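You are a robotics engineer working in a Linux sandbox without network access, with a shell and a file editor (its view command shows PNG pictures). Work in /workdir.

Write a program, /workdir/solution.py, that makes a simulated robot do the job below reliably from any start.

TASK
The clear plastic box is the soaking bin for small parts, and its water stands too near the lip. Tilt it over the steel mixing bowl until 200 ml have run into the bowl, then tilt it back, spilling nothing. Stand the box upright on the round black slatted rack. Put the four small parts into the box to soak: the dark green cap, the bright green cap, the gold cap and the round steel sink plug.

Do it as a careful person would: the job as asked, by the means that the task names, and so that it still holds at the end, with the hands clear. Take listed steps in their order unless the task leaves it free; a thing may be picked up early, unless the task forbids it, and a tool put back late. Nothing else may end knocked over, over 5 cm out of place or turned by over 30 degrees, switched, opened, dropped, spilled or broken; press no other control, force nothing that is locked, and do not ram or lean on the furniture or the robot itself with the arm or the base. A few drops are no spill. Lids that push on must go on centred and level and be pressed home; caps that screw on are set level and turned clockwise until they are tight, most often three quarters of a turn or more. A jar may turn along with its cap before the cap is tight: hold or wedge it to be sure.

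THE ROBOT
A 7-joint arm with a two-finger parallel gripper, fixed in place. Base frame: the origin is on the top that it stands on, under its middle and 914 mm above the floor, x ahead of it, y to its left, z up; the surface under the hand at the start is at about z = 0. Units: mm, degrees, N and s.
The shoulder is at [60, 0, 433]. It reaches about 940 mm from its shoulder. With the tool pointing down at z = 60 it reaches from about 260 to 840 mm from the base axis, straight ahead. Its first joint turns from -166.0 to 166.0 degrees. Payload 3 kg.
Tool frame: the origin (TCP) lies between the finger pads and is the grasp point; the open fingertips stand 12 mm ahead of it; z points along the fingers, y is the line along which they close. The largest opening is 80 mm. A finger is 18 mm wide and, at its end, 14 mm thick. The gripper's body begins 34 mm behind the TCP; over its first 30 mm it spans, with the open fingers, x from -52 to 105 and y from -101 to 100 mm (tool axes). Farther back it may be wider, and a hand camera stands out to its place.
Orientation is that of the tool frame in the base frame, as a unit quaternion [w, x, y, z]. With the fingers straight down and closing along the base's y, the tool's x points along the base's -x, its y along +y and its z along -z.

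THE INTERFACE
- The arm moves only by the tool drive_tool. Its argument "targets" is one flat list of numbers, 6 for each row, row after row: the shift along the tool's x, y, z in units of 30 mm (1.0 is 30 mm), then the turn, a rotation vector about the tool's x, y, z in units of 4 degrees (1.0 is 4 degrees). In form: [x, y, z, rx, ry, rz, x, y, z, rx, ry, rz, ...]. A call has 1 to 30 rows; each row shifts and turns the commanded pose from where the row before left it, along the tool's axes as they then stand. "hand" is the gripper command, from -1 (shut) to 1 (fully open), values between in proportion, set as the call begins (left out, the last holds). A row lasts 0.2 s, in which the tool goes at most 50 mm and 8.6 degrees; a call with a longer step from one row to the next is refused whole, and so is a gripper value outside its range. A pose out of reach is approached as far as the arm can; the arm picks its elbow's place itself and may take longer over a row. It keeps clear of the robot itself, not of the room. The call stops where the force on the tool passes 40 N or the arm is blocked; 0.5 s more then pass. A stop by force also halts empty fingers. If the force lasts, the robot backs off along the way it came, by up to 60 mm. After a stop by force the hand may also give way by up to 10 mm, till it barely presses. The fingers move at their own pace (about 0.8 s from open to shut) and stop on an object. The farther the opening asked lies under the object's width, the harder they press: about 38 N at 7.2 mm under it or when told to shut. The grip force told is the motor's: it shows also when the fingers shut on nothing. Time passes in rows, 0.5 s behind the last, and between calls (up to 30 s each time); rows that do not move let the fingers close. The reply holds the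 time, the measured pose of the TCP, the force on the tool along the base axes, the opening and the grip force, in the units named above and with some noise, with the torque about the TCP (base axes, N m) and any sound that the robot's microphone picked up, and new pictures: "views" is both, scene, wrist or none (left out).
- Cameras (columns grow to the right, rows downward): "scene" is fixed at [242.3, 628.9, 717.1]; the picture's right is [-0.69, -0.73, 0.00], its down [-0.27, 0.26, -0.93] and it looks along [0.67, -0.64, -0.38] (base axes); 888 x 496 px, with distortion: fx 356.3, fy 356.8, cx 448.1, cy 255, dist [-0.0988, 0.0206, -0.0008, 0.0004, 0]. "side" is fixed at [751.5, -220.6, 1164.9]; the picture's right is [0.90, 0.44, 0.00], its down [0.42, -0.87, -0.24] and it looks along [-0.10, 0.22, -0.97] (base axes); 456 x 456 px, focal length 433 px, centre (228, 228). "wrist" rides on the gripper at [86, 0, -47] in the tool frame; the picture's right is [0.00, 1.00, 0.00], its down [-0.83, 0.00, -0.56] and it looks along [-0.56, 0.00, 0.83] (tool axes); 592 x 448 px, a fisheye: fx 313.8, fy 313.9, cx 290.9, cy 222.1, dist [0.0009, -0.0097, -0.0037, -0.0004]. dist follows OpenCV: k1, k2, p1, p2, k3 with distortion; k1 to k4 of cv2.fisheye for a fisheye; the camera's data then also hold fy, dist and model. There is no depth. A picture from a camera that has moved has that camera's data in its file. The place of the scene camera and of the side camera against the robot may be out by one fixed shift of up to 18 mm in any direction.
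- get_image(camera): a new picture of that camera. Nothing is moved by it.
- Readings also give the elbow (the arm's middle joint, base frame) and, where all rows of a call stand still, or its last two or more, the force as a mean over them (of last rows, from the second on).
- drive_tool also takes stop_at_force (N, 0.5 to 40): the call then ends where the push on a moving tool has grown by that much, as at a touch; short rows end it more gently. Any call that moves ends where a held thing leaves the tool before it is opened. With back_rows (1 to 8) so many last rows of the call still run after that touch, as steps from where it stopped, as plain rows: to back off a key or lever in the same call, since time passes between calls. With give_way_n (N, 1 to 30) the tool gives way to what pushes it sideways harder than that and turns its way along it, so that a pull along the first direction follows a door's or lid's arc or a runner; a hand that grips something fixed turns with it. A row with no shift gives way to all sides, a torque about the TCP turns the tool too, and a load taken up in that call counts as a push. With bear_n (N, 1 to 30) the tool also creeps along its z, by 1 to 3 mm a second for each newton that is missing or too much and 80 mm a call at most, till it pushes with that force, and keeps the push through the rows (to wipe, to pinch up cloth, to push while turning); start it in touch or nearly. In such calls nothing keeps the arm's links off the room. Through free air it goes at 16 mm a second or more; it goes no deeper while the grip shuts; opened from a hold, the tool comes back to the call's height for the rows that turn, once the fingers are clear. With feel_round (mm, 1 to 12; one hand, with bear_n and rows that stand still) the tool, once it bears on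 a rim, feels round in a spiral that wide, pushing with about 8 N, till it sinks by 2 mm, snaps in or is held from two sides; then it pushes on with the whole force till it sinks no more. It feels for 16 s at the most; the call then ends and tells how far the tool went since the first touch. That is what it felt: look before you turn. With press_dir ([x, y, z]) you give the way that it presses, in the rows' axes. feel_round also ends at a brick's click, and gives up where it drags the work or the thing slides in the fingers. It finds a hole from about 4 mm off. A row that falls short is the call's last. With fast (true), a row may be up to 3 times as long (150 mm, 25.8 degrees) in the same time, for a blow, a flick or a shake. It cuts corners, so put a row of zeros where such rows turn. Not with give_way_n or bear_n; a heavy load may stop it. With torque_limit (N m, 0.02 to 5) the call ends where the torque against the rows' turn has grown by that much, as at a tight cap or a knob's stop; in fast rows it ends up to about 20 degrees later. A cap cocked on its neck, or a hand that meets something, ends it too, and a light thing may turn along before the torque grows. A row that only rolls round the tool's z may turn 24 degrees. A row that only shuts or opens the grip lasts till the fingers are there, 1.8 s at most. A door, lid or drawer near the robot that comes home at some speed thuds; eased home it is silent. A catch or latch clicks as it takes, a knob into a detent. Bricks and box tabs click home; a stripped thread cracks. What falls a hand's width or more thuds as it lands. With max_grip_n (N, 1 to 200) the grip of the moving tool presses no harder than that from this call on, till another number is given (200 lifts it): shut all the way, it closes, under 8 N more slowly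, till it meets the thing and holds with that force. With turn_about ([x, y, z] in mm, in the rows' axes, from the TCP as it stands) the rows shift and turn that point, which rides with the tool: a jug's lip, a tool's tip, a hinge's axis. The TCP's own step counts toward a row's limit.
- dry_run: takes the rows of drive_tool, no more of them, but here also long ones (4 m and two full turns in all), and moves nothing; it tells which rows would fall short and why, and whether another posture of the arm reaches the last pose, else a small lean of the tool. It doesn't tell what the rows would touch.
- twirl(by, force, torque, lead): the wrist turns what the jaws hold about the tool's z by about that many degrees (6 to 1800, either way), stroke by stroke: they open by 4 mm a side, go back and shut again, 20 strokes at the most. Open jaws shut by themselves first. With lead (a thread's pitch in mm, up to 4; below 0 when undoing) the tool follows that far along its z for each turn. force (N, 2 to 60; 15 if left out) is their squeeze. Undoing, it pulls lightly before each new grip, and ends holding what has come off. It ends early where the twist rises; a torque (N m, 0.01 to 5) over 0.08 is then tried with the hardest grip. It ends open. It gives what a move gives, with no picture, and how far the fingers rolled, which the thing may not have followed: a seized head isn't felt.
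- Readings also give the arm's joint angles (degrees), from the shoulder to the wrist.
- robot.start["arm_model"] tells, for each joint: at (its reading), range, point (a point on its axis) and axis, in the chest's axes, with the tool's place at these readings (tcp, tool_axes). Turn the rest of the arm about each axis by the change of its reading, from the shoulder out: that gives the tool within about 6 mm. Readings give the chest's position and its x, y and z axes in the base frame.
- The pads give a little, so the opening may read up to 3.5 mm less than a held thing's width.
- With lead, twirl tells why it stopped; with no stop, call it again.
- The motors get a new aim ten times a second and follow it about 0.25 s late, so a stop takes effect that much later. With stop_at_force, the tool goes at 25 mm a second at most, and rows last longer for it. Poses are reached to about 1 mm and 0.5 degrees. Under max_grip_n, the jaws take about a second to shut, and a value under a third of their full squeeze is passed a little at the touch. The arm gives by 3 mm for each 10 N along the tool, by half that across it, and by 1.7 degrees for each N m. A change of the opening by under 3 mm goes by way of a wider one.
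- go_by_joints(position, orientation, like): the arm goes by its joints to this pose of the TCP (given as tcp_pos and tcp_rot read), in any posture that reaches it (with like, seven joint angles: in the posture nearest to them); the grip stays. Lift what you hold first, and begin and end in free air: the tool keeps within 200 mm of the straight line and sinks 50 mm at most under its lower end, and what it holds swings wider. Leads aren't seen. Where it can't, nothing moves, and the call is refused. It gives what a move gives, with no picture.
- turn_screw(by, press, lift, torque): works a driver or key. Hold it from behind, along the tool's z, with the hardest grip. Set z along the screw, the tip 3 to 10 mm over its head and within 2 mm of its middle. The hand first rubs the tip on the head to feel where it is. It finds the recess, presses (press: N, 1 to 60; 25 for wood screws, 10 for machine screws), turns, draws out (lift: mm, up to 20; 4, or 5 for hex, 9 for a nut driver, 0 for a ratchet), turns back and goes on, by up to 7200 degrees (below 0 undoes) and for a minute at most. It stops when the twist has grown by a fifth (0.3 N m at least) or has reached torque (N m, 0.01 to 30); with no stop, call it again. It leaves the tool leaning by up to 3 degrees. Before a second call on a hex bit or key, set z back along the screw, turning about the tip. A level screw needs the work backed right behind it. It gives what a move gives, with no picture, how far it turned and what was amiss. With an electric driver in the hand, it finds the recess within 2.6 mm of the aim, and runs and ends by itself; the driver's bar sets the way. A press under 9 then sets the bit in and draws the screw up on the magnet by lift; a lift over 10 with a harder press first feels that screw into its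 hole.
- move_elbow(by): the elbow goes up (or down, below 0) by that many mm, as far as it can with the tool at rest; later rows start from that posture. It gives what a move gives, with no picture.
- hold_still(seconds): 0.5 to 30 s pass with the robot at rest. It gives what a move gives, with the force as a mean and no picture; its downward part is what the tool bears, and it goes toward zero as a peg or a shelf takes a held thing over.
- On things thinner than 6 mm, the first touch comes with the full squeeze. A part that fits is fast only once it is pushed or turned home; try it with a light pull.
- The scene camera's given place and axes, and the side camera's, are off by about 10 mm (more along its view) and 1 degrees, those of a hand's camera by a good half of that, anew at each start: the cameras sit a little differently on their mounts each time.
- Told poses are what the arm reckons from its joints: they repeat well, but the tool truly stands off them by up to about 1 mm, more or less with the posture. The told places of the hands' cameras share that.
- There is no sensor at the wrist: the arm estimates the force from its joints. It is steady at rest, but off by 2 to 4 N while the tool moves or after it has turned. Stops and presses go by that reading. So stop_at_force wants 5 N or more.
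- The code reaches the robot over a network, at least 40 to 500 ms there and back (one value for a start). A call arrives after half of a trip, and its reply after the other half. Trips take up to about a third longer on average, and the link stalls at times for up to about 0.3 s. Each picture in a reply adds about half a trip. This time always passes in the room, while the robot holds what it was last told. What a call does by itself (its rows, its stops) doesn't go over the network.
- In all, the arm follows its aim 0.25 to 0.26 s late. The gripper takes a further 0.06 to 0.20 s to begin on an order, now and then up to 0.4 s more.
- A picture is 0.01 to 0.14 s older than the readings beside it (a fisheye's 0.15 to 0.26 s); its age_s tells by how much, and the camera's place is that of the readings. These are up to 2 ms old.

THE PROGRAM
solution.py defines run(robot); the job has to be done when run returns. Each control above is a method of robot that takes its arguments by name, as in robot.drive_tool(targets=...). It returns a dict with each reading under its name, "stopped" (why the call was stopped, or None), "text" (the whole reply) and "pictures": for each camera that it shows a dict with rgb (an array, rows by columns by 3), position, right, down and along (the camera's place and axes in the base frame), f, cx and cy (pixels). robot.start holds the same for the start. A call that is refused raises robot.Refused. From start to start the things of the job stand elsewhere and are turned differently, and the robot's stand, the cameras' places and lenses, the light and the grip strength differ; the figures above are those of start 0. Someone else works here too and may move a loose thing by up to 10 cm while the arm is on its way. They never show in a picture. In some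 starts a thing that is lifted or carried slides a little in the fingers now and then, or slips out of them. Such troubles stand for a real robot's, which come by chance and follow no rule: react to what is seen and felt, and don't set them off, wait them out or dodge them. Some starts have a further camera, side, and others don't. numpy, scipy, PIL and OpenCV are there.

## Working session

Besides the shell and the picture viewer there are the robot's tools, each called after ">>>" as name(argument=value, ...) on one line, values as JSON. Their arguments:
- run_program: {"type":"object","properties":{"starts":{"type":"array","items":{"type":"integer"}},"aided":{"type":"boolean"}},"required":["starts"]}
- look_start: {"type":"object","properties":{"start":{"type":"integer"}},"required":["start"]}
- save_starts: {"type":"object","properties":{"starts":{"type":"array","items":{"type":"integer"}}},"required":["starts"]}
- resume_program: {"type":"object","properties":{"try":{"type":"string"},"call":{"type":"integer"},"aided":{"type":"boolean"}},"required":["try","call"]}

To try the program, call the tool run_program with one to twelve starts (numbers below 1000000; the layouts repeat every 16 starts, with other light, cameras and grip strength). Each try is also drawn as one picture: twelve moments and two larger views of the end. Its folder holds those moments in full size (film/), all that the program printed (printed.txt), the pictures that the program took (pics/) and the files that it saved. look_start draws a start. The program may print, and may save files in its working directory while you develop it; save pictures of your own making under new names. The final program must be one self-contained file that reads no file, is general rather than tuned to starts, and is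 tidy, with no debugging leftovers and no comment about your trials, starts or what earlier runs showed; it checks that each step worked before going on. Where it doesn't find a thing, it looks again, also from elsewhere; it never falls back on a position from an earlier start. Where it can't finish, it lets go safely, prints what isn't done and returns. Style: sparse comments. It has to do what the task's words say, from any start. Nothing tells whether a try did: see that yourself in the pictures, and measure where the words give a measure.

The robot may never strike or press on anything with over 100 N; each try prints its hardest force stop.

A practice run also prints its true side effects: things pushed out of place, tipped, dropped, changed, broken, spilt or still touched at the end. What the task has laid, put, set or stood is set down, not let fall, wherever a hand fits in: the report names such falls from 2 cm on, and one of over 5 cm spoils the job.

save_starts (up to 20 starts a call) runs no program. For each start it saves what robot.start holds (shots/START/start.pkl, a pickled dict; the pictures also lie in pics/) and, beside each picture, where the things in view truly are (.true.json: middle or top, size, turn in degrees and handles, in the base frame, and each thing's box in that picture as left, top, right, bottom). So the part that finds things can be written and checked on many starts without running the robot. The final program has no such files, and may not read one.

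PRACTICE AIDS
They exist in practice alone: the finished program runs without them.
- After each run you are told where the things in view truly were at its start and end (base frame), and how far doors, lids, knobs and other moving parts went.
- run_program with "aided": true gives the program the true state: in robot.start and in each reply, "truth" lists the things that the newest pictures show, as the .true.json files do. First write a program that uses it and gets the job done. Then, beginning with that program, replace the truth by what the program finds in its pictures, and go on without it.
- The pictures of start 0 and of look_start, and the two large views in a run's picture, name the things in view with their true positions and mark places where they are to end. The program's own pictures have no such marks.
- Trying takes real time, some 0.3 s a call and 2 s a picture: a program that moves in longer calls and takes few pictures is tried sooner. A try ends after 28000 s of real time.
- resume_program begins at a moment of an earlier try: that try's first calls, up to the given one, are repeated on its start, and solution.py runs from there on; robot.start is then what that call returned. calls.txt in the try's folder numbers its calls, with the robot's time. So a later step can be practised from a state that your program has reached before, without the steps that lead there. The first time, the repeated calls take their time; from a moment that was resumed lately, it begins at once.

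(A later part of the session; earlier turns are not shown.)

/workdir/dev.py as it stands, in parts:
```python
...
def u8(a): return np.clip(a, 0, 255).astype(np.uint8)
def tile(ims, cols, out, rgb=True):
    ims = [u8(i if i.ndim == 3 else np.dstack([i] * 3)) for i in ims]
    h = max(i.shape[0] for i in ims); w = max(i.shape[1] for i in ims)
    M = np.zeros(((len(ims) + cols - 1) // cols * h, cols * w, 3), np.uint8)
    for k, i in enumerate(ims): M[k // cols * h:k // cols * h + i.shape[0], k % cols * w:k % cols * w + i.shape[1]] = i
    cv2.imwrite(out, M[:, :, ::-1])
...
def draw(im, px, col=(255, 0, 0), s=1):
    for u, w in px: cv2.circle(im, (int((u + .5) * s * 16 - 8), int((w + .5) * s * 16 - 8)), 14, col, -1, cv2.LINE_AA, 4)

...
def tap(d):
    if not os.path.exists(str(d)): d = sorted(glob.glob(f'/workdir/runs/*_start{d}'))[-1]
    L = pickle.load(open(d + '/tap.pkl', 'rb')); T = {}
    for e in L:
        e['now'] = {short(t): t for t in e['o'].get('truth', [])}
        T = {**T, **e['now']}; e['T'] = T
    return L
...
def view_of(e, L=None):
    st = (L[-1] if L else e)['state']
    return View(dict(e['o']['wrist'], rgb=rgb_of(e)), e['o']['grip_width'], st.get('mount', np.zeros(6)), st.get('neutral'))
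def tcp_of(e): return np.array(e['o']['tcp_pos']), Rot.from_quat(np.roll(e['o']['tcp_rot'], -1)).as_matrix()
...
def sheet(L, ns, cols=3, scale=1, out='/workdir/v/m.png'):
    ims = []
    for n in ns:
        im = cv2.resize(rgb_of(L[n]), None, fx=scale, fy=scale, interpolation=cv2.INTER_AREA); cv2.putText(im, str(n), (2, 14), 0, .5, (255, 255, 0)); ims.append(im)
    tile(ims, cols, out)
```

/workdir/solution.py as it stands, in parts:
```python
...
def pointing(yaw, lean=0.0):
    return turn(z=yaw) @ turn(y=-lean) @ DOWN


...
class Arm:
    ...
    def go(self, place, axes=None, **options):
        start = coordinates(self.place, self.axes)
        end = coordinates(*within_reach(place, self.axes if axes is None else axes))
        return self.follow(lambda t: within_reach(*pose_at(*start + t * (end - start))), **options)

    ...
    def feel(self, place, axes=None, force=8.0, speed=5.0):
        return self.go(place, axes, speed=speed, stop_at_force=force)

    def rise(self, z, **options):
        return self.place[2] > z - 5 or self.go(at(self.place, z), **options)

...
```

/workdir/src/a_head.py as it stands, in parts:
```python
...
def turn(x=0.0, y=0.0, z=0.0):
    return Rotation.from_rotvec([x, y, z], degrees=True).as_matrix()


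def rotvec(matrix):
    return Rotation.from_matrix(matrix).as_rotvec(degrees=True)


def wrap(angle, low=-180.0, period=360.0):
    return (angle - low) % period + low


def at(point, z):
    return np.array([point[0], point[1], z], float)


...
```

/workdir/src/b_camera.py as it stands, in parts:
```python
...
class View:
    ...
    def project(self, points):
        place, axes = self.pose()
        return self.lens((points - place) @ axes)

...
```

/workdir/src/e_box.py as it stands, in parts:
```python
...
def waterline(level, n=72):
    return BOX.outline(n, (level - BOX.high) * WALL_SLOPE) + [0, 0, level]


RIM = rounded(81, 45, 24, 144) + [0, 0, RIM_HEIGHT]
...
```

>>> run_program(starts=[128,129,131,133,135,137,142,143], aided=true)

```text
start 128: the program ran to its end; ended at 321 s after 140 calls; force stops 0; side effects: none; picture: runs/010_start128/film.png
truly, at the start (base frame, mm): food box middle [666.0, -204.0, 30.0], turned 171.0 degrees; steel mixing bowl middle [967.0, -53.0, 63.0], turned -94.0 degrees; trivet middle [360.0, -136.0, 9.0], turned 15.0 degrees; green bottle cap middle [720.0, 0.0, 8.0], turned 180.0 degrees; plug middle [614.0, -22.0, 14.0], turned 32.0 degrees; lid middle [500.0, 10.0, 10.0], turned 180.0 degrees; lid middle [400.0, 20.0, 9.0], turned 180.0 degrees
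truly, at the end (base frame, mm): food box middle [351.0, -138.0, 48.0], turned -176.0 degrees; steel mixing bowl middle [967.0, -53.0, 63.0], turned -94.0 degrees; trivet middle [360.0, -136.0, 9.0], turned 15.0 degrees; green bottle cap middle [315.0, -128.0, 30.0], turned 76.0 degrees; plug middle [390.0, -134.0, 55.0], turned 105.0 degrees; lid middle [351.0, -121.0, 32.0], turned 3.0 degrees; lid middle [332.0, -157.0, 31.0], turned 166.0 degrees; white enamel bowl middle [125.0, -265.0, 39.0], turned 180.0 degrees

start 129: the program ran to its end; ended at 310 s after 140 calls; force stops 0; side effects: none; picture: runs/010_start129/film.png
truly, at the start (base frame, mm): food box middle [488.0, 259.0, 30.0], turned -49.0 degrees; steel mixing bowl middle [735.0, 576.0, 63.0], turned -128.0 degrees; trivet middle [341.0, 119.0, 9.0], turned -145.0 degrees; green bottle cap middle [474.0, 474.0, 8.0], turned -135.0 degrees; plug middle [544.0, 422.0, 14.0], turned -153.0 degrees; lid middle [311.0, 325.0, 10.0], turned -135.0 degrees; lid middle [233.0, 262.0, 9.0], turned -135.0 degrees
truly, at the end (base frame, mm): food box middle [335.0, 117.0, 48.0], turned -142.0 degrees; steel mixing bowl middle [735.0, 576.0, 63.0], turned -128.0 degrees; trivet middle [341.0, 119.0, 9.0], turned -145.0 degrees; green bottle cap middle [304.0, 111.0, 30.0], turned -117.0 degrees; plug middle [363.0, 137.0, 48.0], turned -96.0 degrees; lid middle [329.0, 132.0, 32.0], turned -78.0 degrees; lid middle [330.0, 93.0, 31.0], turned 132.0 degrees; white enamel bowl middle [240.0, -134.0, 39.0], turned -135.0 degrees; butcher block board middle [711.0, -18.0, 19.0], turned -135.0 degrees; kataifi pastry strip middle [751.0, -86.0, 126.0]

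start 131: the program ran to its end; ended at 376 s after 158 calls; force stops 0; side effects: none; picture: runs/010_start131/film.png
truly, at the start (base frame, mm): food box middle [551.0, 289.0, 30.0], turned 25.0 degrees; steel mixing bowl middle [639.0, 624.0, 63.0], turned 45.0 degrees; trivet middle [347.0, 149.0, 9.0], turned 37.0 degrees; green bottle cap middle [509.0, 509.0, 8.0], turned -135.0 degrees; plug middle [357.0, 466.0, 14.0], turned 78.0 degrees; lid middle [346.0, 361.0, 10.0], turned -135.0 degrees; lid middle [269.0, 297.0, 9.0], turned -135.0 degrees
truly, at the end (base frame, mm): food box middle [342.0, 145.0, 48.0], turned 58.0 degrees; steel mixing bowl middle [639.0, 624.0, 63.0], turned 45.0 degrees; trivet middle [347.0, 149.0, 9.0], turned 37.0 degrees; green bottle cap middle [310.0, 130.0, 30.0], turned 145.0 degrees; plug middle [363.0, 175.0, 48.0], turned 143.0 degrees; lid middle [332.0, 154.0, 32.0], turned -36.0 degrees; lid middle [345.0, 117.0, 31.0], turned -132.0 degrees; white enamel bowl middle [276.0, -99.0, 39.0], turned -135.0 degrees; peeled shrimp middle [444.0, -244.0, 13.0]; peeled shrimp middle [406.0, -256.0, 19.0]

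start 133: the program ran to its end; ended at 332 s after 139 calls; force stops 0; side effects: none; picture: runs/010_start133/film.png
truly, at the start (base frame, mm): food box middle [731.0, -173.0, 30.0], turned 92.0 degrees; steel mixing bowl middle [972.0, -28.0, 63.0], turned -30.0 degrees; trivet middle [413.0, -112.0, 9.0], turned 180.0 degrees; green bottle cap middle [770.0, 0.0, 8.0], turned 180.0 degrees; plug middle [514.0, 95.0, 14.0], turned -33.0 degrees; lid middle [550.0, 10.0, 10.0], turned 180.0 degrees; lid middle [450.0, 20.0, 9.0], turned 180.0 degrees
truly, at the end (base frame, mm): food box middle [408.0, -111.0, 48.0], turned -3.0 degrees; steel mixing bowl middle [972.0, -28.0, 63.0], turned -30.0 degrees; trivet middle [413.0, -112.0, 9.0], turned 180.0 degrees; green bottle cap middle [376.0, -93.0, 30.0], turned -87.0 degrees; plug middle [444.0, -114.0, 48.0], turned 18.0 degrees; lid middle [412.0, -96.0, 32.0], turned 11.0 degrees; lid middle [385.0, -121.0, 31.0], turned -5.0 degrees; white enamel bowl middle [175.0, -265.0, 39.0], turned 180.0 degrees

start 135: the program ran to its end; ended at 337 s after 140 calls; force stops 0; side effects: none; picture: runs/010_start135/film.png
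truly, at the start (base frame, mm): food box middle [742.0, -203.0, 30.0], turned -180.0 degrees; steel mixing bowl middle [970.0, -100.0, 63.0], turned 180.0 degrees; trivet middle [266.0, -52.0, 9.0], turned -13.0 degrees; green bottle cap middle [770.0, 0.0, 8.0], turned 180.0 degrees; plug middle [606.0, 91.0, 14.0], turned -80.0 degrees; lid middle [550.0, 10.0, 10.0], turned 180.0 degrees; lid middle [450.0, 20.0, 9.0], turned 180.0 degrees; white enamel bowl middle [175.0, -265.0, 39.0], turned 180.0 degrees; kataifi pastry strip middle [570.0, -592.0, 126.0]; kataifi pastry strip middle [571.0, -589.0, 114.0]
truly, at the end (base frame, mm): food box middle [286.0, -50.0, 48.0], turned 78.0 degrees; steel mixing bowl middle [970.0, -100.0, 63.0], turned 180.0 degrees; trivet middle [266.0, -52.0, 9.0], turned -13.0 degrees; green bottle cap middle [316.0, -9.0, 32.0], turned 168.0 degrees; plug middle [280.0, -68.0, 49.0], turned 43.0 degrees; lid middle [311.0, 0.0, 55.0], turned -48.0 degrees; lid middle [294.0, -28.0, 38.0], turned 63.0 degrees; white enamel bowl middle [175.0, -265.0, 39.0], turned 180.0 degrees

start 137: the program ran to its end; ended at 325 s after 141 calls; force stops 0; side effects: none; picture: runs/010_start137/film.png
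truly, at the start (base frame, mm): food box middle [573.0, -130.0, 30.0], turned -10.0 degrees; steel mixing bowl middle [947.0, 4.0, 63.0], turned 154.0 degrees; trivet middle [266.0, -29.0, 9.0], turned 178.0 degrees; green bottle cap middle [720.0, 0.0, 8.0], turned 180.0 degrees; plug middle [700.0, 96.0, 14.0], turned -171.0 degrees; lid middle [500.0, 10.0, 10.0], turned 180.0 degrees; lid middle [400.0, 20.0, 9.0], turned 180.0 degrees
truly, at the end (base frame, mm): food box middle [277.0, -25.0, 48.0], turned -86.0 degrees; steel mixing bowl middle [947.0, 4.0, 63.0], turned 154.0 degrees; trivet middle [266.0, -29.0, 9.0], turned 178.0 degrees; green bottle cap middle [290.0, 22.0, 30.0], turned -171.0 degrees; plug middle [278.0, -56.0, 53.0], turned -179.0 degrees; lid middle [290.0, -11.0, 32.0], turned 152.0 degrees; lid middle [253.0, -3.0, 38.0], turned 100.0 degrees; white enamel bowl middle [125.0, -265.0, 39.0], turned 180.0 degrees

start 142: the program ran to its end; ended at 359 s after 141 calls; force stops 0; side effects: none; picture: runs/010_start142/film.png
truly, at the start (base frame, mm): food box middle [538.0, 366.0, 30.0], turned -47.0 degrees; steel mixing bowl middle [735.0, 604.0, 63.0], turned 129.0 degrees; trivet middle [296.0, 113.0, 9.0], turned 41.0 degrees; green bottle cap middle [474.0, 474.0, 8.0], turned -135.0 degrees; plug middle [436.0, 214.0, 14.0], turned 171.0 degrees; lid middle [311.0, 325.0, 10.0], turned -135.0 degrees; lid middle [233.0, 262.0, 9.0], turned -135.0 degrees
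truly, at the end (base frame, mm): food box middle [269.0, 117.0, 48.0], turned 177.0 degrees; steel mixing bowl middle [735.0, 604.0, 63.0], turned 129.0 degrees; trivet middle [296.0, 113.0, 9.0], turned 41.0 degrees; green bottle cap middle [220.0, 132.0, 30.0], turned -115.0 degrees; plug middle [295.0, 116.0, 36.0], turned 48.0 degrees; lid middle [249.0, 134.0, 32.0], turned -144.0 degrees; lid middle [248.0, 101.0, 31.0], turned 60.0 degrees; white enamel bowl middle [240.0, -134.0, 39.0], turned -135.0 degrees; butcher block board middle [711.0, -18.0, 19.0], turned -135.0 degrees

start 143: the program ran to its end; ended at 322 s after 141 calls; force stops 0; side effects: none; picture: runs/010_start143/film.png
truly, at the start (base frame, mm): food box middle [571.0, -130.0, 30.0], turned -87.0 degrees; steel mixing bowl middle [870.0, -105.0, 63.0], turned -70.0 degrees; trivet middle [342.0, -112.0, 9.0], turned 178.0 degrees; green bottle cap middle [620.0, 0.0, 8.0], turned -180.0 degrees; plug middle [588.0, 89.0, 14.0], turned 41.0 degrees; lid middle [400.0, 10.0, 10.0], turned -180.0 degrees; lid middle [300.0, 20.0, 9.0], turned -180.0 degrees
truly, at the end (base frame, mm): food box middle [331.0, -110.0, 48.0], turned 172.0 degrees; steel mixing bowl middle [870.0, -105.0, 63.0], turned -70.0 degrees; trivet middle [342.0, -112.0, 9.0], turned 178.0 degrees; green bottle cap middle [294.0, -89.0, 30.0], turned -172.0 degrees; plug middle [368.0, -115.0, 53.0], turned 76.0 degrees; lid middle [329.0, -94.0, 32.0], turned -4.0 degrees; lid middle [310.0, -125.0, 31.0], turned -13.0 degrees; white enamel bowl middle [25.0, -265.0, 39.0], turned -180.0 degrees; butcher block board middle [440.0, -515.0, 19.0], turned 180.0 degrees
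```

```bash
cd /workdir && cat > ana.py <<'EOF'
from dev import *
PN=('dark','bright','gold','plug')
def inbox(T,k):
    b=T['box']; return (np.array(T[k]['centre'])-at(b['centre'],18))
def ana(d,verbose=True):
    L=tap(d); print('==',str(d)[-14:],'calls',len(L))
    prev={}; held=None; rel=None
    for i,e in enumerate(L):
        o=e['o']
        if 'tcp_pos' not in o: continue
        p,R=tcp_of(e); msgs=[]
        if o['stopped']: msgs.append('STOP z=%.0f '%p[2]+o['stopped'][:60])
        for l in o['text'].split('\n'):
            if any(w in l for w in ('short by','sound','microphone','heard','thud')): msgs.append(l[:110])
        for k,t in e['now'].items():
            if k not in PN+('box','rack','bowl'): continue
            c=np.array(t['centre']); r=(c-p)@R
            if k in prev:
                c0,r0,t0,g0,n0=prev[k]
                dw=np.linalg.norm(c-c0); dr=np.linalg.norm(r-r0)
                grip=o['gripper_force']>10 and np.linalg.norm(r)<60
                if dw>2.5 and (dr>2.2 or not grip): msgs.append('%s %s %s->%s tilt %s%s'%(k,'SLID %s'%(r-r0).round() if grip and g0 else 'moved',c0.astype(int).tolist(),c.astype(int).tolist(),t['tilt'],'' if n0==e['n']-1 else ' since %d'%n0))
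            prev[k]=(c,r,t,o['gripper_force']>10 and np.linalg.norm(r)<60,e['n'])
        msgs=[m for m in msgs if verbose or not(e['tag'].endswith('soak/grip'))]
        if msgs: print(' ',e['n'],e['tag'][-20:],'; '.join(msgs))
    T=L[-1]['T']; st=L[-1]['state']
    if st['box'] is not None:
        B=st['box'][1]; y=rotvec(B)[2]; ty=y+wrap(T['box']['yaw']-y,-90,180); B=turn(z=ty)
        print('  end: box-rack',(np.array(T['box']['centre'])-T['rack']['centre'])[:2],'belief err',(st['box'][0]-at(T['box']['centre'],18)).round(),round(y-ty),[(k,(inbox(T,k)@B).round().astype(int).tolist(),T[k]['tilt'],int(T[k]['foot_top_z'][0]-18)) for k in PN])
if __name__=='__main__':
    for d in sys.argv[2:]: ana(d,sys.argv[1]=='v')
EOF
python3 ana.py q runs/010*
```

```text
== s/010_start128 calls 141
  49 stand_box/feel/go STOP z=65 stopped in row 10: the force on the tool changed by as much 
  112 soak/feel/go STOP z=50 stopped in row 5: the force on the tool changed by as much a
  133 soak/feel/go STOP z=105 stopped in row 5: the force on the tool changed by as much a
  end: box-rack [-9. -2.] belief err [9. 2. 0.] 1 [('dark', [-35, 12, 12], 0, 4), ('bright', [-20, -18, 13], 0, 4), ('gold', [1, 17, 14], 0, 4), ('plug', [39, 1, 37], 42, 1)]
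== s/010_start129 calls 141
  49 stand_box/feel/go STOP z=65 stopped in row 8: the force on the tool changed by as much a
  112 soak/feel/go STOP z=50 stopped in row 4: the force on the tool changed by as much a
  133 soak/feel/go STOP z=68 stopped in row 13: the force on the tool changed by as much ; box moved [332, 117, 48]->[335, 117, 48] tilt 0
  end: box-rack [-6. -2.] belief err [4. 3. 1.] 0 [('dark', [-28, 14, 12], 0, 4), ('bright', [-19, -16, 13], 0, 4), ('gold', [5, 16, 14], 0, 4), ('plug', [34, -1, 30], 25, 0)]
== s/010_start131 calls 159
  49 stand_box/feel/go STOP z=65 stopped in row 9: the force on the tool changed by as much a
  130 soak/feel/go STOP z=50 stopped in row 5: the force on the tool changed by as much a
  151 soak/feel/go STOP z=66 stopped in row 13: the force on the tool changed by as much ; box moved [340, 143, 48]->[342, 145, 48] tilt 0; bright moved [343, 115, 31]->[345, 117, 31] tilt 0
  end: box-rack [-5. -4.] belief err [4. 4. 0.] 0 [('dark', [-30, 19, 12], 0, 4), ('bright', [-22, -17, 13], 0, 4), ('gold', [2, 13, 14], 0, 4), ('plug', [37, -2, 30], 24, 0)]
== s/010_start133 calls 140
  49 stand_box/feel/go STOP z=64 stopped in row 10: the force on the tool changed by as much 
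  90 soak/feel/go STOP z=56 stopped in row 15: the force on the tool changed by as much 
  111 soak/feel/go STOP z=50 stopped in row 16: the force on the tool changed by as much 
  132 soak/feel/go STOP z=67 stopped in row 12: the force on the tool changed by as much 
  end: box-rack [-5.  1.] belief err [ 5. -2. -0.] 0 [('dark', [-33, 16, 12], 0, 4), ('bright', [-22, -11, 13], 0, 4), ('gold', [3, 15, 14], 0, 4), ('plug', [36, -1, 30], 24, -2)]
== s/010_start135 calls 141
  50 stand_box/feel/go STOP z=64 stopped in row 9: the force on the tool changed by as much a
  91 soak/feel/go STOP z=92 stopped in row 7: the force on the tool changed by as much a
  112 soak/feel/go STOP z=68 stopped in row 12: the force on the tool changed by as much 
  133 soak/feel/go STOP z=100 stopped in row 6: the force on the tool changed by as much a
  end: box-rack [20.  2.] belief err [-7. -5. -0.] -2 [('dark', [-46, 21, 14], 8, 4), ('bright', [-23, 3, 20], 90, -1), ('gold', [-54, 14, 37], 95, 14), ('plug', [19, -2, 31], 27, 0)]
== s/010_start137 calls 142
  50 stand_box/feel/go STOP z=66 stopped in row 8: the force on the tool changed by as much a
  91 soak/feel/go STOP z=91 stopped in row 7: the force on the tool changed by as much a
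  113 soak/feel/go dark SLID [-0. -8. -0.] [291, 6, 30]->[290, 11, 30] tilt 0
  134 soak/feel/go STOP z=99 stopped in row 6: the force on the tool changed by as much a
  end: box-rack [11.  4.] belief err [ 3. -5.  1.] 3 [('dark', [-46, 16, 12], 0, 4), ('bright', [-24, -22, 20], 90, 1), ('gold', [-13, 14, 14], 0, 4), ('plug', [31, -1, 35], 36, 1)]
== s/010_start142 calls 142
  50 stand_box/feel/go STOP z=65 stopped in row 8: the force on the tool changed by as much a
  113 soak/feel/go STOP z=50 stopped in row 3: the force on the tool changed by as much a
  134 soak/feel/go STOP z=105 stopped in row 5: the force on the tool changed by as much a
  end: box-rack [-27.   4.] belief err [26. -4.  1.] -1 [('dark', [-50, 12, 12], 0, 4), ('bright', [-20, -17, 13], 0, 4), ('gold', [-21, 16, 14], 0, 4), ('plug', [26, 0, 18], 0, 4)]
== s/010_start143 calls 141
  49 stand_box/feel/go STOP z=66 stopped in row 7: the force on the tool changed by as much a
  112 soak/feel/go STOP z=50 stopped in row 16: the force on the tool changed by as much 
  133 soak/feel/go STOP z=104 stopped in row 5: the force on the tool changed by as much a
  end: box-rack [-11.   2.] belief err [ 9. -3.  1.] 1 [('dark', [-40, 16, 12], 0, 4), ('bright', [-19, -18, 13], 0, 4), ('gold', [-4, 16, 14], 0, 4), ('plug', [37, 0, 35], 36, -3)]
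```

```bash
cd /workdir && python3 -c "
from dev import *
for s in (142,128,137):
    L=tap(s); last=None; print(s)
    for e in L[14:]:
        if 'box' in e['now'] and 'tcp_pos' in e['o']:
            p,R=tcp_of(e); t=e['now']['box']; c=np.array(t['centre'])
            if 22<e['n']<50:
                if 'wrist' in e['o']: print('  held',e['n'],((c-p)@R).round(1),end='')
                continue
            if last is None or np.abs(c-last).max()>1.1: print('\n',e['n'],e['tag'],c,t['yaw'],p,e['o']['stopped'] is not None,e['state']['seen'].get('box'),end=''); last=c
    print('\n',L[-1]['state']['box'][0],L[-1]['state']['mount'],L[-1]['state']['seen']['rack'])
L=tap(142); sheet(L,[18,20,22,24,44,46,53,69,73,113,115,140],4,.75)
"
```

```text
142

 14 get_bearings/look_at [538. 366.  30.] -47.0 [514.  346.7 189.8] False (array([537.68, 365.06,   0.  ]), np.float64(132.48005874837946), np.float64(0.49278591615171513))  held 23 [ -0.4 -38.5  19.7]  held 25 [ -0.2 -37.1  19.6]  held 27 [ -0.3 -37.8  19.3]  held 29 [  0.  -37.   19.3]  held 32 [ -0.3 -37.3  19. ]  held 35 [ -0.4 -37.4  19.5]  held 38 [ -0.8 -37.7  19.4]  held 41 [ -0.  -37.3  19.4]  held 43 [ -0.3 -37.5  20.3]  held 46 [  0.2 -37.   19.8]  held 48 [ -0.5 -36.8  20. ]
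 50 stand_box/feel/go [295. 114.  49.] 176.0 [297.6 152.4  65.2] True (array([537.79, 365.29,   0.  ]), np.float64(132.2426877624939), np.float64(0.5725195646951589))
 72 soak/grip [289. 117.  48.] 177.0 [265.2 130.4  49.7] False (array([537.79, 365.29,   0.  ]), np.float64(132.2426877624939), np.float64(0.5725195646951589))
 115 soak/grip [286. 117.  48.] 177.0 [297.3 127.6  50. ] False (array([537.79, 365.29,   0.  ]), np.float64(132.2426877624939), np.float64(0.5725195646951589))
 136 soak/grip [269. 117.  48.] 177.0 [327.8 110.7 105.3] False (array([537.79, 365.29,   0.  ]), np.float64(132.2426877624939), np.float64(0.5725195646951589))
 [294.64 112.97  18.73] [ 3.09  3.57  3.19  0.28  0.36 -0.33] (array([294.63, 113.14,   0.  ]), 0.0, np.float64(0.5370708160013479))
128

 14 get_bearings/look_at [ 666. -204.   30.] 171.0 [ 636.5 -196.1  190.1] False (array([ 664.75, -205.71,    0.  ]), np.float64(170.91822643329022), np.float64(0.5835877085403336))  held 23 [ -0.8 -36.9  19.7]  held 25 [ -0.8 -36.9  19.6]  held 27 [ -0.8 -36.3  19.6]  held 29 [ -0.3 -36.8  19.6]  held 32 [ -1.4 -36.9  19. ]  held 35 [ -0.8 -37.1  19.2]  held 38 [ -0.5 -37.2  19.7]  held 41 [ -1.  -37.3  19.9]  held 43 [ -0.6 -36.6  19.6]  held 45 [ -0.3 -36.8  19.5]  held 47 [ -0.9 -37.   18.9]
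 50 stand_box/grip [ 360. -135.   48.] -175.0 [355.5 -96.5  64.3] False (array([ 665.3 , -205.13,    0.  ]), np.float64(170.6631198208402), np.float64(0.662533140822551))
 71 soak/grip [ 357. -134.   48.] -175.0 [ 327.  -123.7   49.7] False (array([ 665.3 , -205.13,    0.  ]), np.float64(170.6631198208402), np.float64(0.662533140822551))
 92 soak/grip [ 351. -137.   48.] -176.0 [ 333.9 -154.2   49.4] False (array([ 665.3 , -205.13,    0.  ]), np.float64(170.6631198208402), np.float64(0.662533140822551))
 [ 359.55 -136.07   18.14] [ 0.28 -7.09 -9.45 -0.09 -0.56 -0.72] (array([ 359.47, -136.16,    0.  ]), 0.0, np.float64(0.567194013797913))
137

 14 get_bearings/look_at [ 573. -130.   30.] -10.0 [ 544.9 -121.   190. ] False (array([ 574.13, -128.04,    0.  ]), np.float64(170.85025256741716), np.float64(0.6489473255243845))  held 23 [  0.1 -37.2  20.1]  held 25 [  0.1 -37.2  20. ]  held 27 [ -0.2 -37.1  19.4]  held 29 [  1.  -37.4  19.6]  held 32 [  0.7 -37.6  19.6]  held 35 [  0.2 -37.8  19.2]  held 38 [  0.3 -37.2  18.9]  held 41 [  0.4 -37.4  19.7]  held 43 [  1.1 -37.7  20.2]  held 46 [ -0.1 -36.7  20.3]  held 48 [ -0.1 -36.3  20.5]
 50 stand_box/feel/go [281. -30.  49.] -83.0 [318.7 -25.4  65.7] True (array([ 572.88, -129.9 ,    0.  ]), np.float64(170.6903351874906), np.float64(0.6437741981405805))
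 72 soak/grip [282. -24.  48.] -82.0 [291.    2.   50.1] False (array([ 572.88, -129.9 ,    0.  ]), np.float64(170.6903351874906), np.float64(0.6437741981405805))
 134 soak/feel/go [280. -25.  48.] -84.0 [283.5 -63.3  98.9] True (array([ 572.88, -129.9 ,    0.  ]), np.float64(170.6903351874906), np.float64(0.6437741981405805))
 136 soak/grip [277. -25.  48.] -86.0 [283.6 -63.3  98.8] False (array([ 572.88, -129.9 ,    0.  ]), np.float64(170.6903351874906), np.float64(0.6437741981405805))
 [279.61 -30.32  19.11] [-0.3  -3.27 -1.89 -0.4  -0.01  0.33] (array([264.66, -28.68,   0.  ]), 0.0, np.float64(0.5180869250202284))Traceback (most recent call last):
  File "<string>", line 13, in <module>
    L=tap(142); sheet(L,[18,20,22,24,44,46,53,69,73,113,115,140],4,.75)
                ~~~~~^^^^^^^^^^^^^^^^^^^^^^^^^^^^^^^^^^^^^^^^^^^^^^^^^^
  File "/workdir/dev.py", line 65, in sheet
    im = cv2.resize(rgb_of(L[n]), None, fx=scale, fy=scale, interpolation=cv2.INTER_AREA); cv2.putText(im, str(n), (2, 14), 0, .5, (255, 255, 0)); ims.append(im)
                    ~~~~~~^^^^^^
  File "/workdir/dev.py", line 51, in rgb_of
    def rgb_of(e): return cv2.imdecode(np.frombuffer(e['o']['wrist']['png'], np.uint8), 1)
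                                                     ~~~~~~^^^^^^^^^
KeyError: 'wrist'
```

```bash
cd /workdir && sed -n 49,56p runs/010_start133/calls.txt; cat > e6.py <<'EOF'

def run(robot):
    a = Arm(robot)
    def box():
        o = robot.get_image(camera='wrist'); t = [t for t in o['truth'] if t['name'] == 'food box'][0]
        return at(t['centre'], 18), turn(z=wrap(t['yaw'], -90, 180))
    a.grip(10)
    for yaw, d, y0, zs in ((90, np.array([1, 0, 0]), 0, (50, 57, 64, 71, 78)), (90, np.array([1, 0, 0]), 15, (50, 64)), (0, np.array([0, 1, 0]), 0, (50, 57, 64, 71))):
        for i, z in enumerate(zs):
            c, B = box(); s = (-1) ** i
            if i == 0: a.rise(110); a.go(at(c, 110), B @ pointing(yaw))
            a.go(at(c + B @ [0, y0, 0], z), B @ pointing(yaw), speed=15)
            L = (74 if yaw else 40) - 5 - np.interp(z, [56, 73], [26.5, 14]) + 7
            a.feel(at(c + B @ (s * L * d + [0, y0, 0]), z), force=12)
            c2, B2 = box()
            print(yaw, y0, z, 'tcp in box', (B2.T @ (a.place - c2)).round(1), 'moved', (c2 - c).round(), a.opening, a.stopped is not None)
    a.rise(150)
EOF
cat src/[a-d]*.py e6.py > solution.py
```

```text
49 154.0 s drive_tool
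50 155.8 s drive_tool
51 158.0 s drive_tool
52 159.7 s drive_tool
53 160.6 s drive_tool
54 163.6 s go_by_joints
55 164.6 s drive_tool
56 166.6 s go_by_joints
```

>>> resume_program(try="010_start133", call=53, aided=true)

```text
start 133: the program ran to its end; ended at 240 s after 51 calls; force stops 0; side effects: none; picture: runs/011_start133/film.png
truly, at the start (base frame, mm): food box middle [731.0, -173.0, 30.0], turned 92.0 degrees; steel mixing bowl middle [972.0, -28.0, 63.0], turned -30.0 degrees; trivet middle [413.0, -112.0, 9.0], turned 180.0 degrees; green bottle cap middle [770.0, 0.0, 8.0], turned 180.0 degrees; plug middle [514.0, 95.0, 14.0], turned -33.0 degrees; lid middle [550.0, 10.0, 10.0], turned 180.0 degrees; lid middle [450.0, 20.0, 9.0], turned 180.0 degrees
truly, at the end (base frame, mm): food box middle [419.0, -104.0, 48.0], turned 0.0 degrees; steel mixing bowl middle [972.0, -28.0, 63.0], turned -30.0 degrees; trivet middle [413.0, -112.0, 9.0], turned 180.0 degrees; green bottle cap middle [770.0, 0.0, 8.0], turned 180.0 degrees; plug middle [514.0, 95.0, 14.0], turned -33.0 degrees; lid middle [550.0, 10.0, 10.0], turned 180.0 degrees; lid middle [450.0, 20.0, 9.0], turned 180.0 degrees; white enamel bowl middle [175.0, -265.0, 39.0], turned 180.0 degrees; butcher block board middle [590.0, -515.0, 19.0], turned 180.0 degrees
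90 0 50 tcp in box [43.4  0.7 32.5] moved [ 7. -1.  0.] 9.6 False
90 0 57 tcp in box [-44.7  -1.1  39.5] moved [-6.  1.  0.] 9.6 False
90 0 64 tcp in box [48.6 -0.7 46.8] moved [6. 0. 0.] 9.6 False
90 0 71 tcp in box [-52.6  -1.4  52.6] moved [-8.  1.  0.] 9.6 False
90 0 78 tcp in box [53.4 -0.1 59.9] moved [8. 0. 0.] 9.6 False
90 15 50 tcp in box [40.1 12.2 32.2] moved [9. 3. 0.] 9.6 False
90 15 64 tcp in box [-46.8  12.3  47.1] moved [-8.  3.  0.] 9.6 False
0 0 50 tcp in box [ 0.7  7.1 32.6] moved [0. 8. 0.] 9.6 False
0 0 57 tcp in box [ 0.6 -8.7 39.3] moved [-1. -8.  0.] 9.6 False
0 0 64 tcp in box [-0.2 12.3 46.1] moved [1. 9. 0.] 9.6 False
0 0 71 tcp in box [  0.1 -17.1  53.4] moved [-1. -9.  0.] 9.6 False
```

```bash
cd /workdir && cat > t.py <<'EOF'
from dev import *
ims=[]
for s in (128,131,135,143):
    L=tap(s)
    P=[e for e in L if 'wrist' in e['o'] and e['tag'].startswith(('pour','stand_box'))]
    print([(e['n'],e['tag'][-8:]) for e in P])
    for e,lev in ((P[0],35.1),(P[4],14.3),(P[5],14.3)):
        v=view_of(e,L); p,R=tcp_of(e); h=e['state']['hold']; bp=p+R@h[0]; B=R@h[1]
        im=np.ascontiguousarray(u8(v.rgb*1.3)); draw(im,v.project(bp+RIM@B.T),(255,0,0)); draw(im,v.project(bp+waterline(lev)@B.T),(0,0,255))
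        ims.append(im[30:440,:420])
tile(ims,3,'v/m.png')
EOF
python3 t.py
```

```text
[(29, 'past_box'), (32, 'pour'), (35, 'pour'), (38, 'pour'), (41, 'pour'), (43, 'past_box'), (45, 'past_box'), (47, 'past_box'), (53, 'tand_box')]
[(29, 'past_box'), (32, 'pour'), (35, 'pour'), (38, 'pour'), (41, 'pour'), (43, 'past_box'), (45, 'past_box'), (47, 'past_box'), (53, 'tand_box')]
[(29, 'past_box'), (32, 'pour'), (35, 'pour'), (38, 'pour'), (41, 'pour'), (43, 'past_box'), (46, 'past_box'), (48, 'past_box'), (54, 'tand_box')]
[(29, 'past_box'), (32, 'pour'), (35, 'pour'), (38, 'pour'), (41, 'pour'), (43, 'past_box'), (45, 'past_box'), (47, 'past_box'), (53, 'tand_box')]
```

View /workdir/v/m.png

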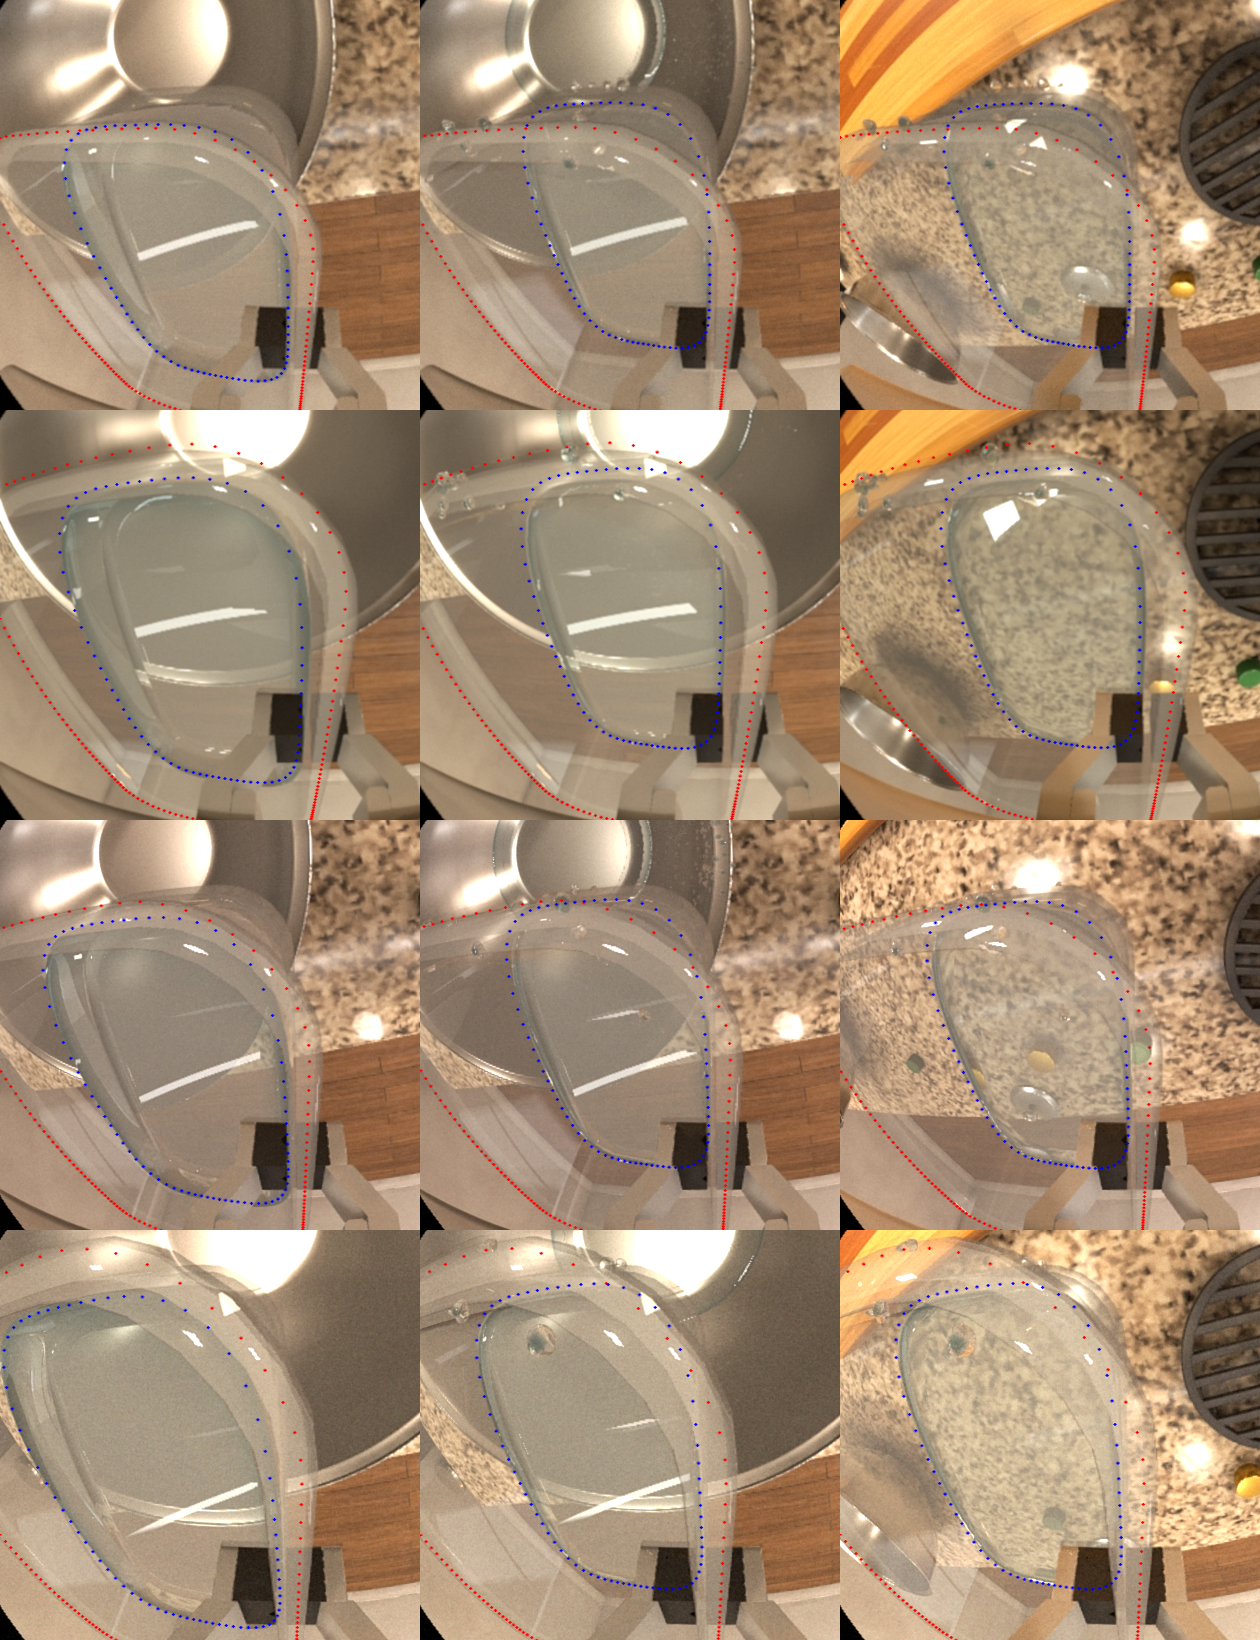

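```bash
cd /workdir && cat > t.py <<'EOF'
from dev import *
ims=[]
for s in (128,131,137):
    L=tap(s)
    P=[e for i,e in enumerate(L) if 'wrist' in e['o'] and e['tag']=='soak' and L[i-1]['name']=='go_by_joints']
    for e in (P[0],P[3]):
        v=view_of(e,L); t=e['T']['box']; bp=at(t['centre'],18); B=turn(z=t['yaw'])
        c=v.project(bp+[0,0,30]).astype(int); x0=int(np.clip(c[0]-150,0,292)); y0=int(np.clip(c[1]-130,0,188))
        im=cv2.resize(u8(v.rgb*1.2),None,fx=1.5,fy=1.5,interpolation=cv2.INTER_CUBIC); draw(im,v.project(bp+RIM[::4]@B.T),(255,0,0),1.5); draw(im,v.project(bp+waterline(13.5,36)@B.T),(0,0,255),1.5)
        sl=np.s_[int(y0*1.5):int(y0*1.5)+390,int(x0*1.5):int(x0*1.5)+450]
        ims.append(im[sl]); ims.append(cv2.resize(v.soft[...,1]*1000+20,None,fx=1.5,fy=1.5)[sl])
tile(ims,4,'v/m.png')
EOF
python3 t.py
```

```text
(no output)
```

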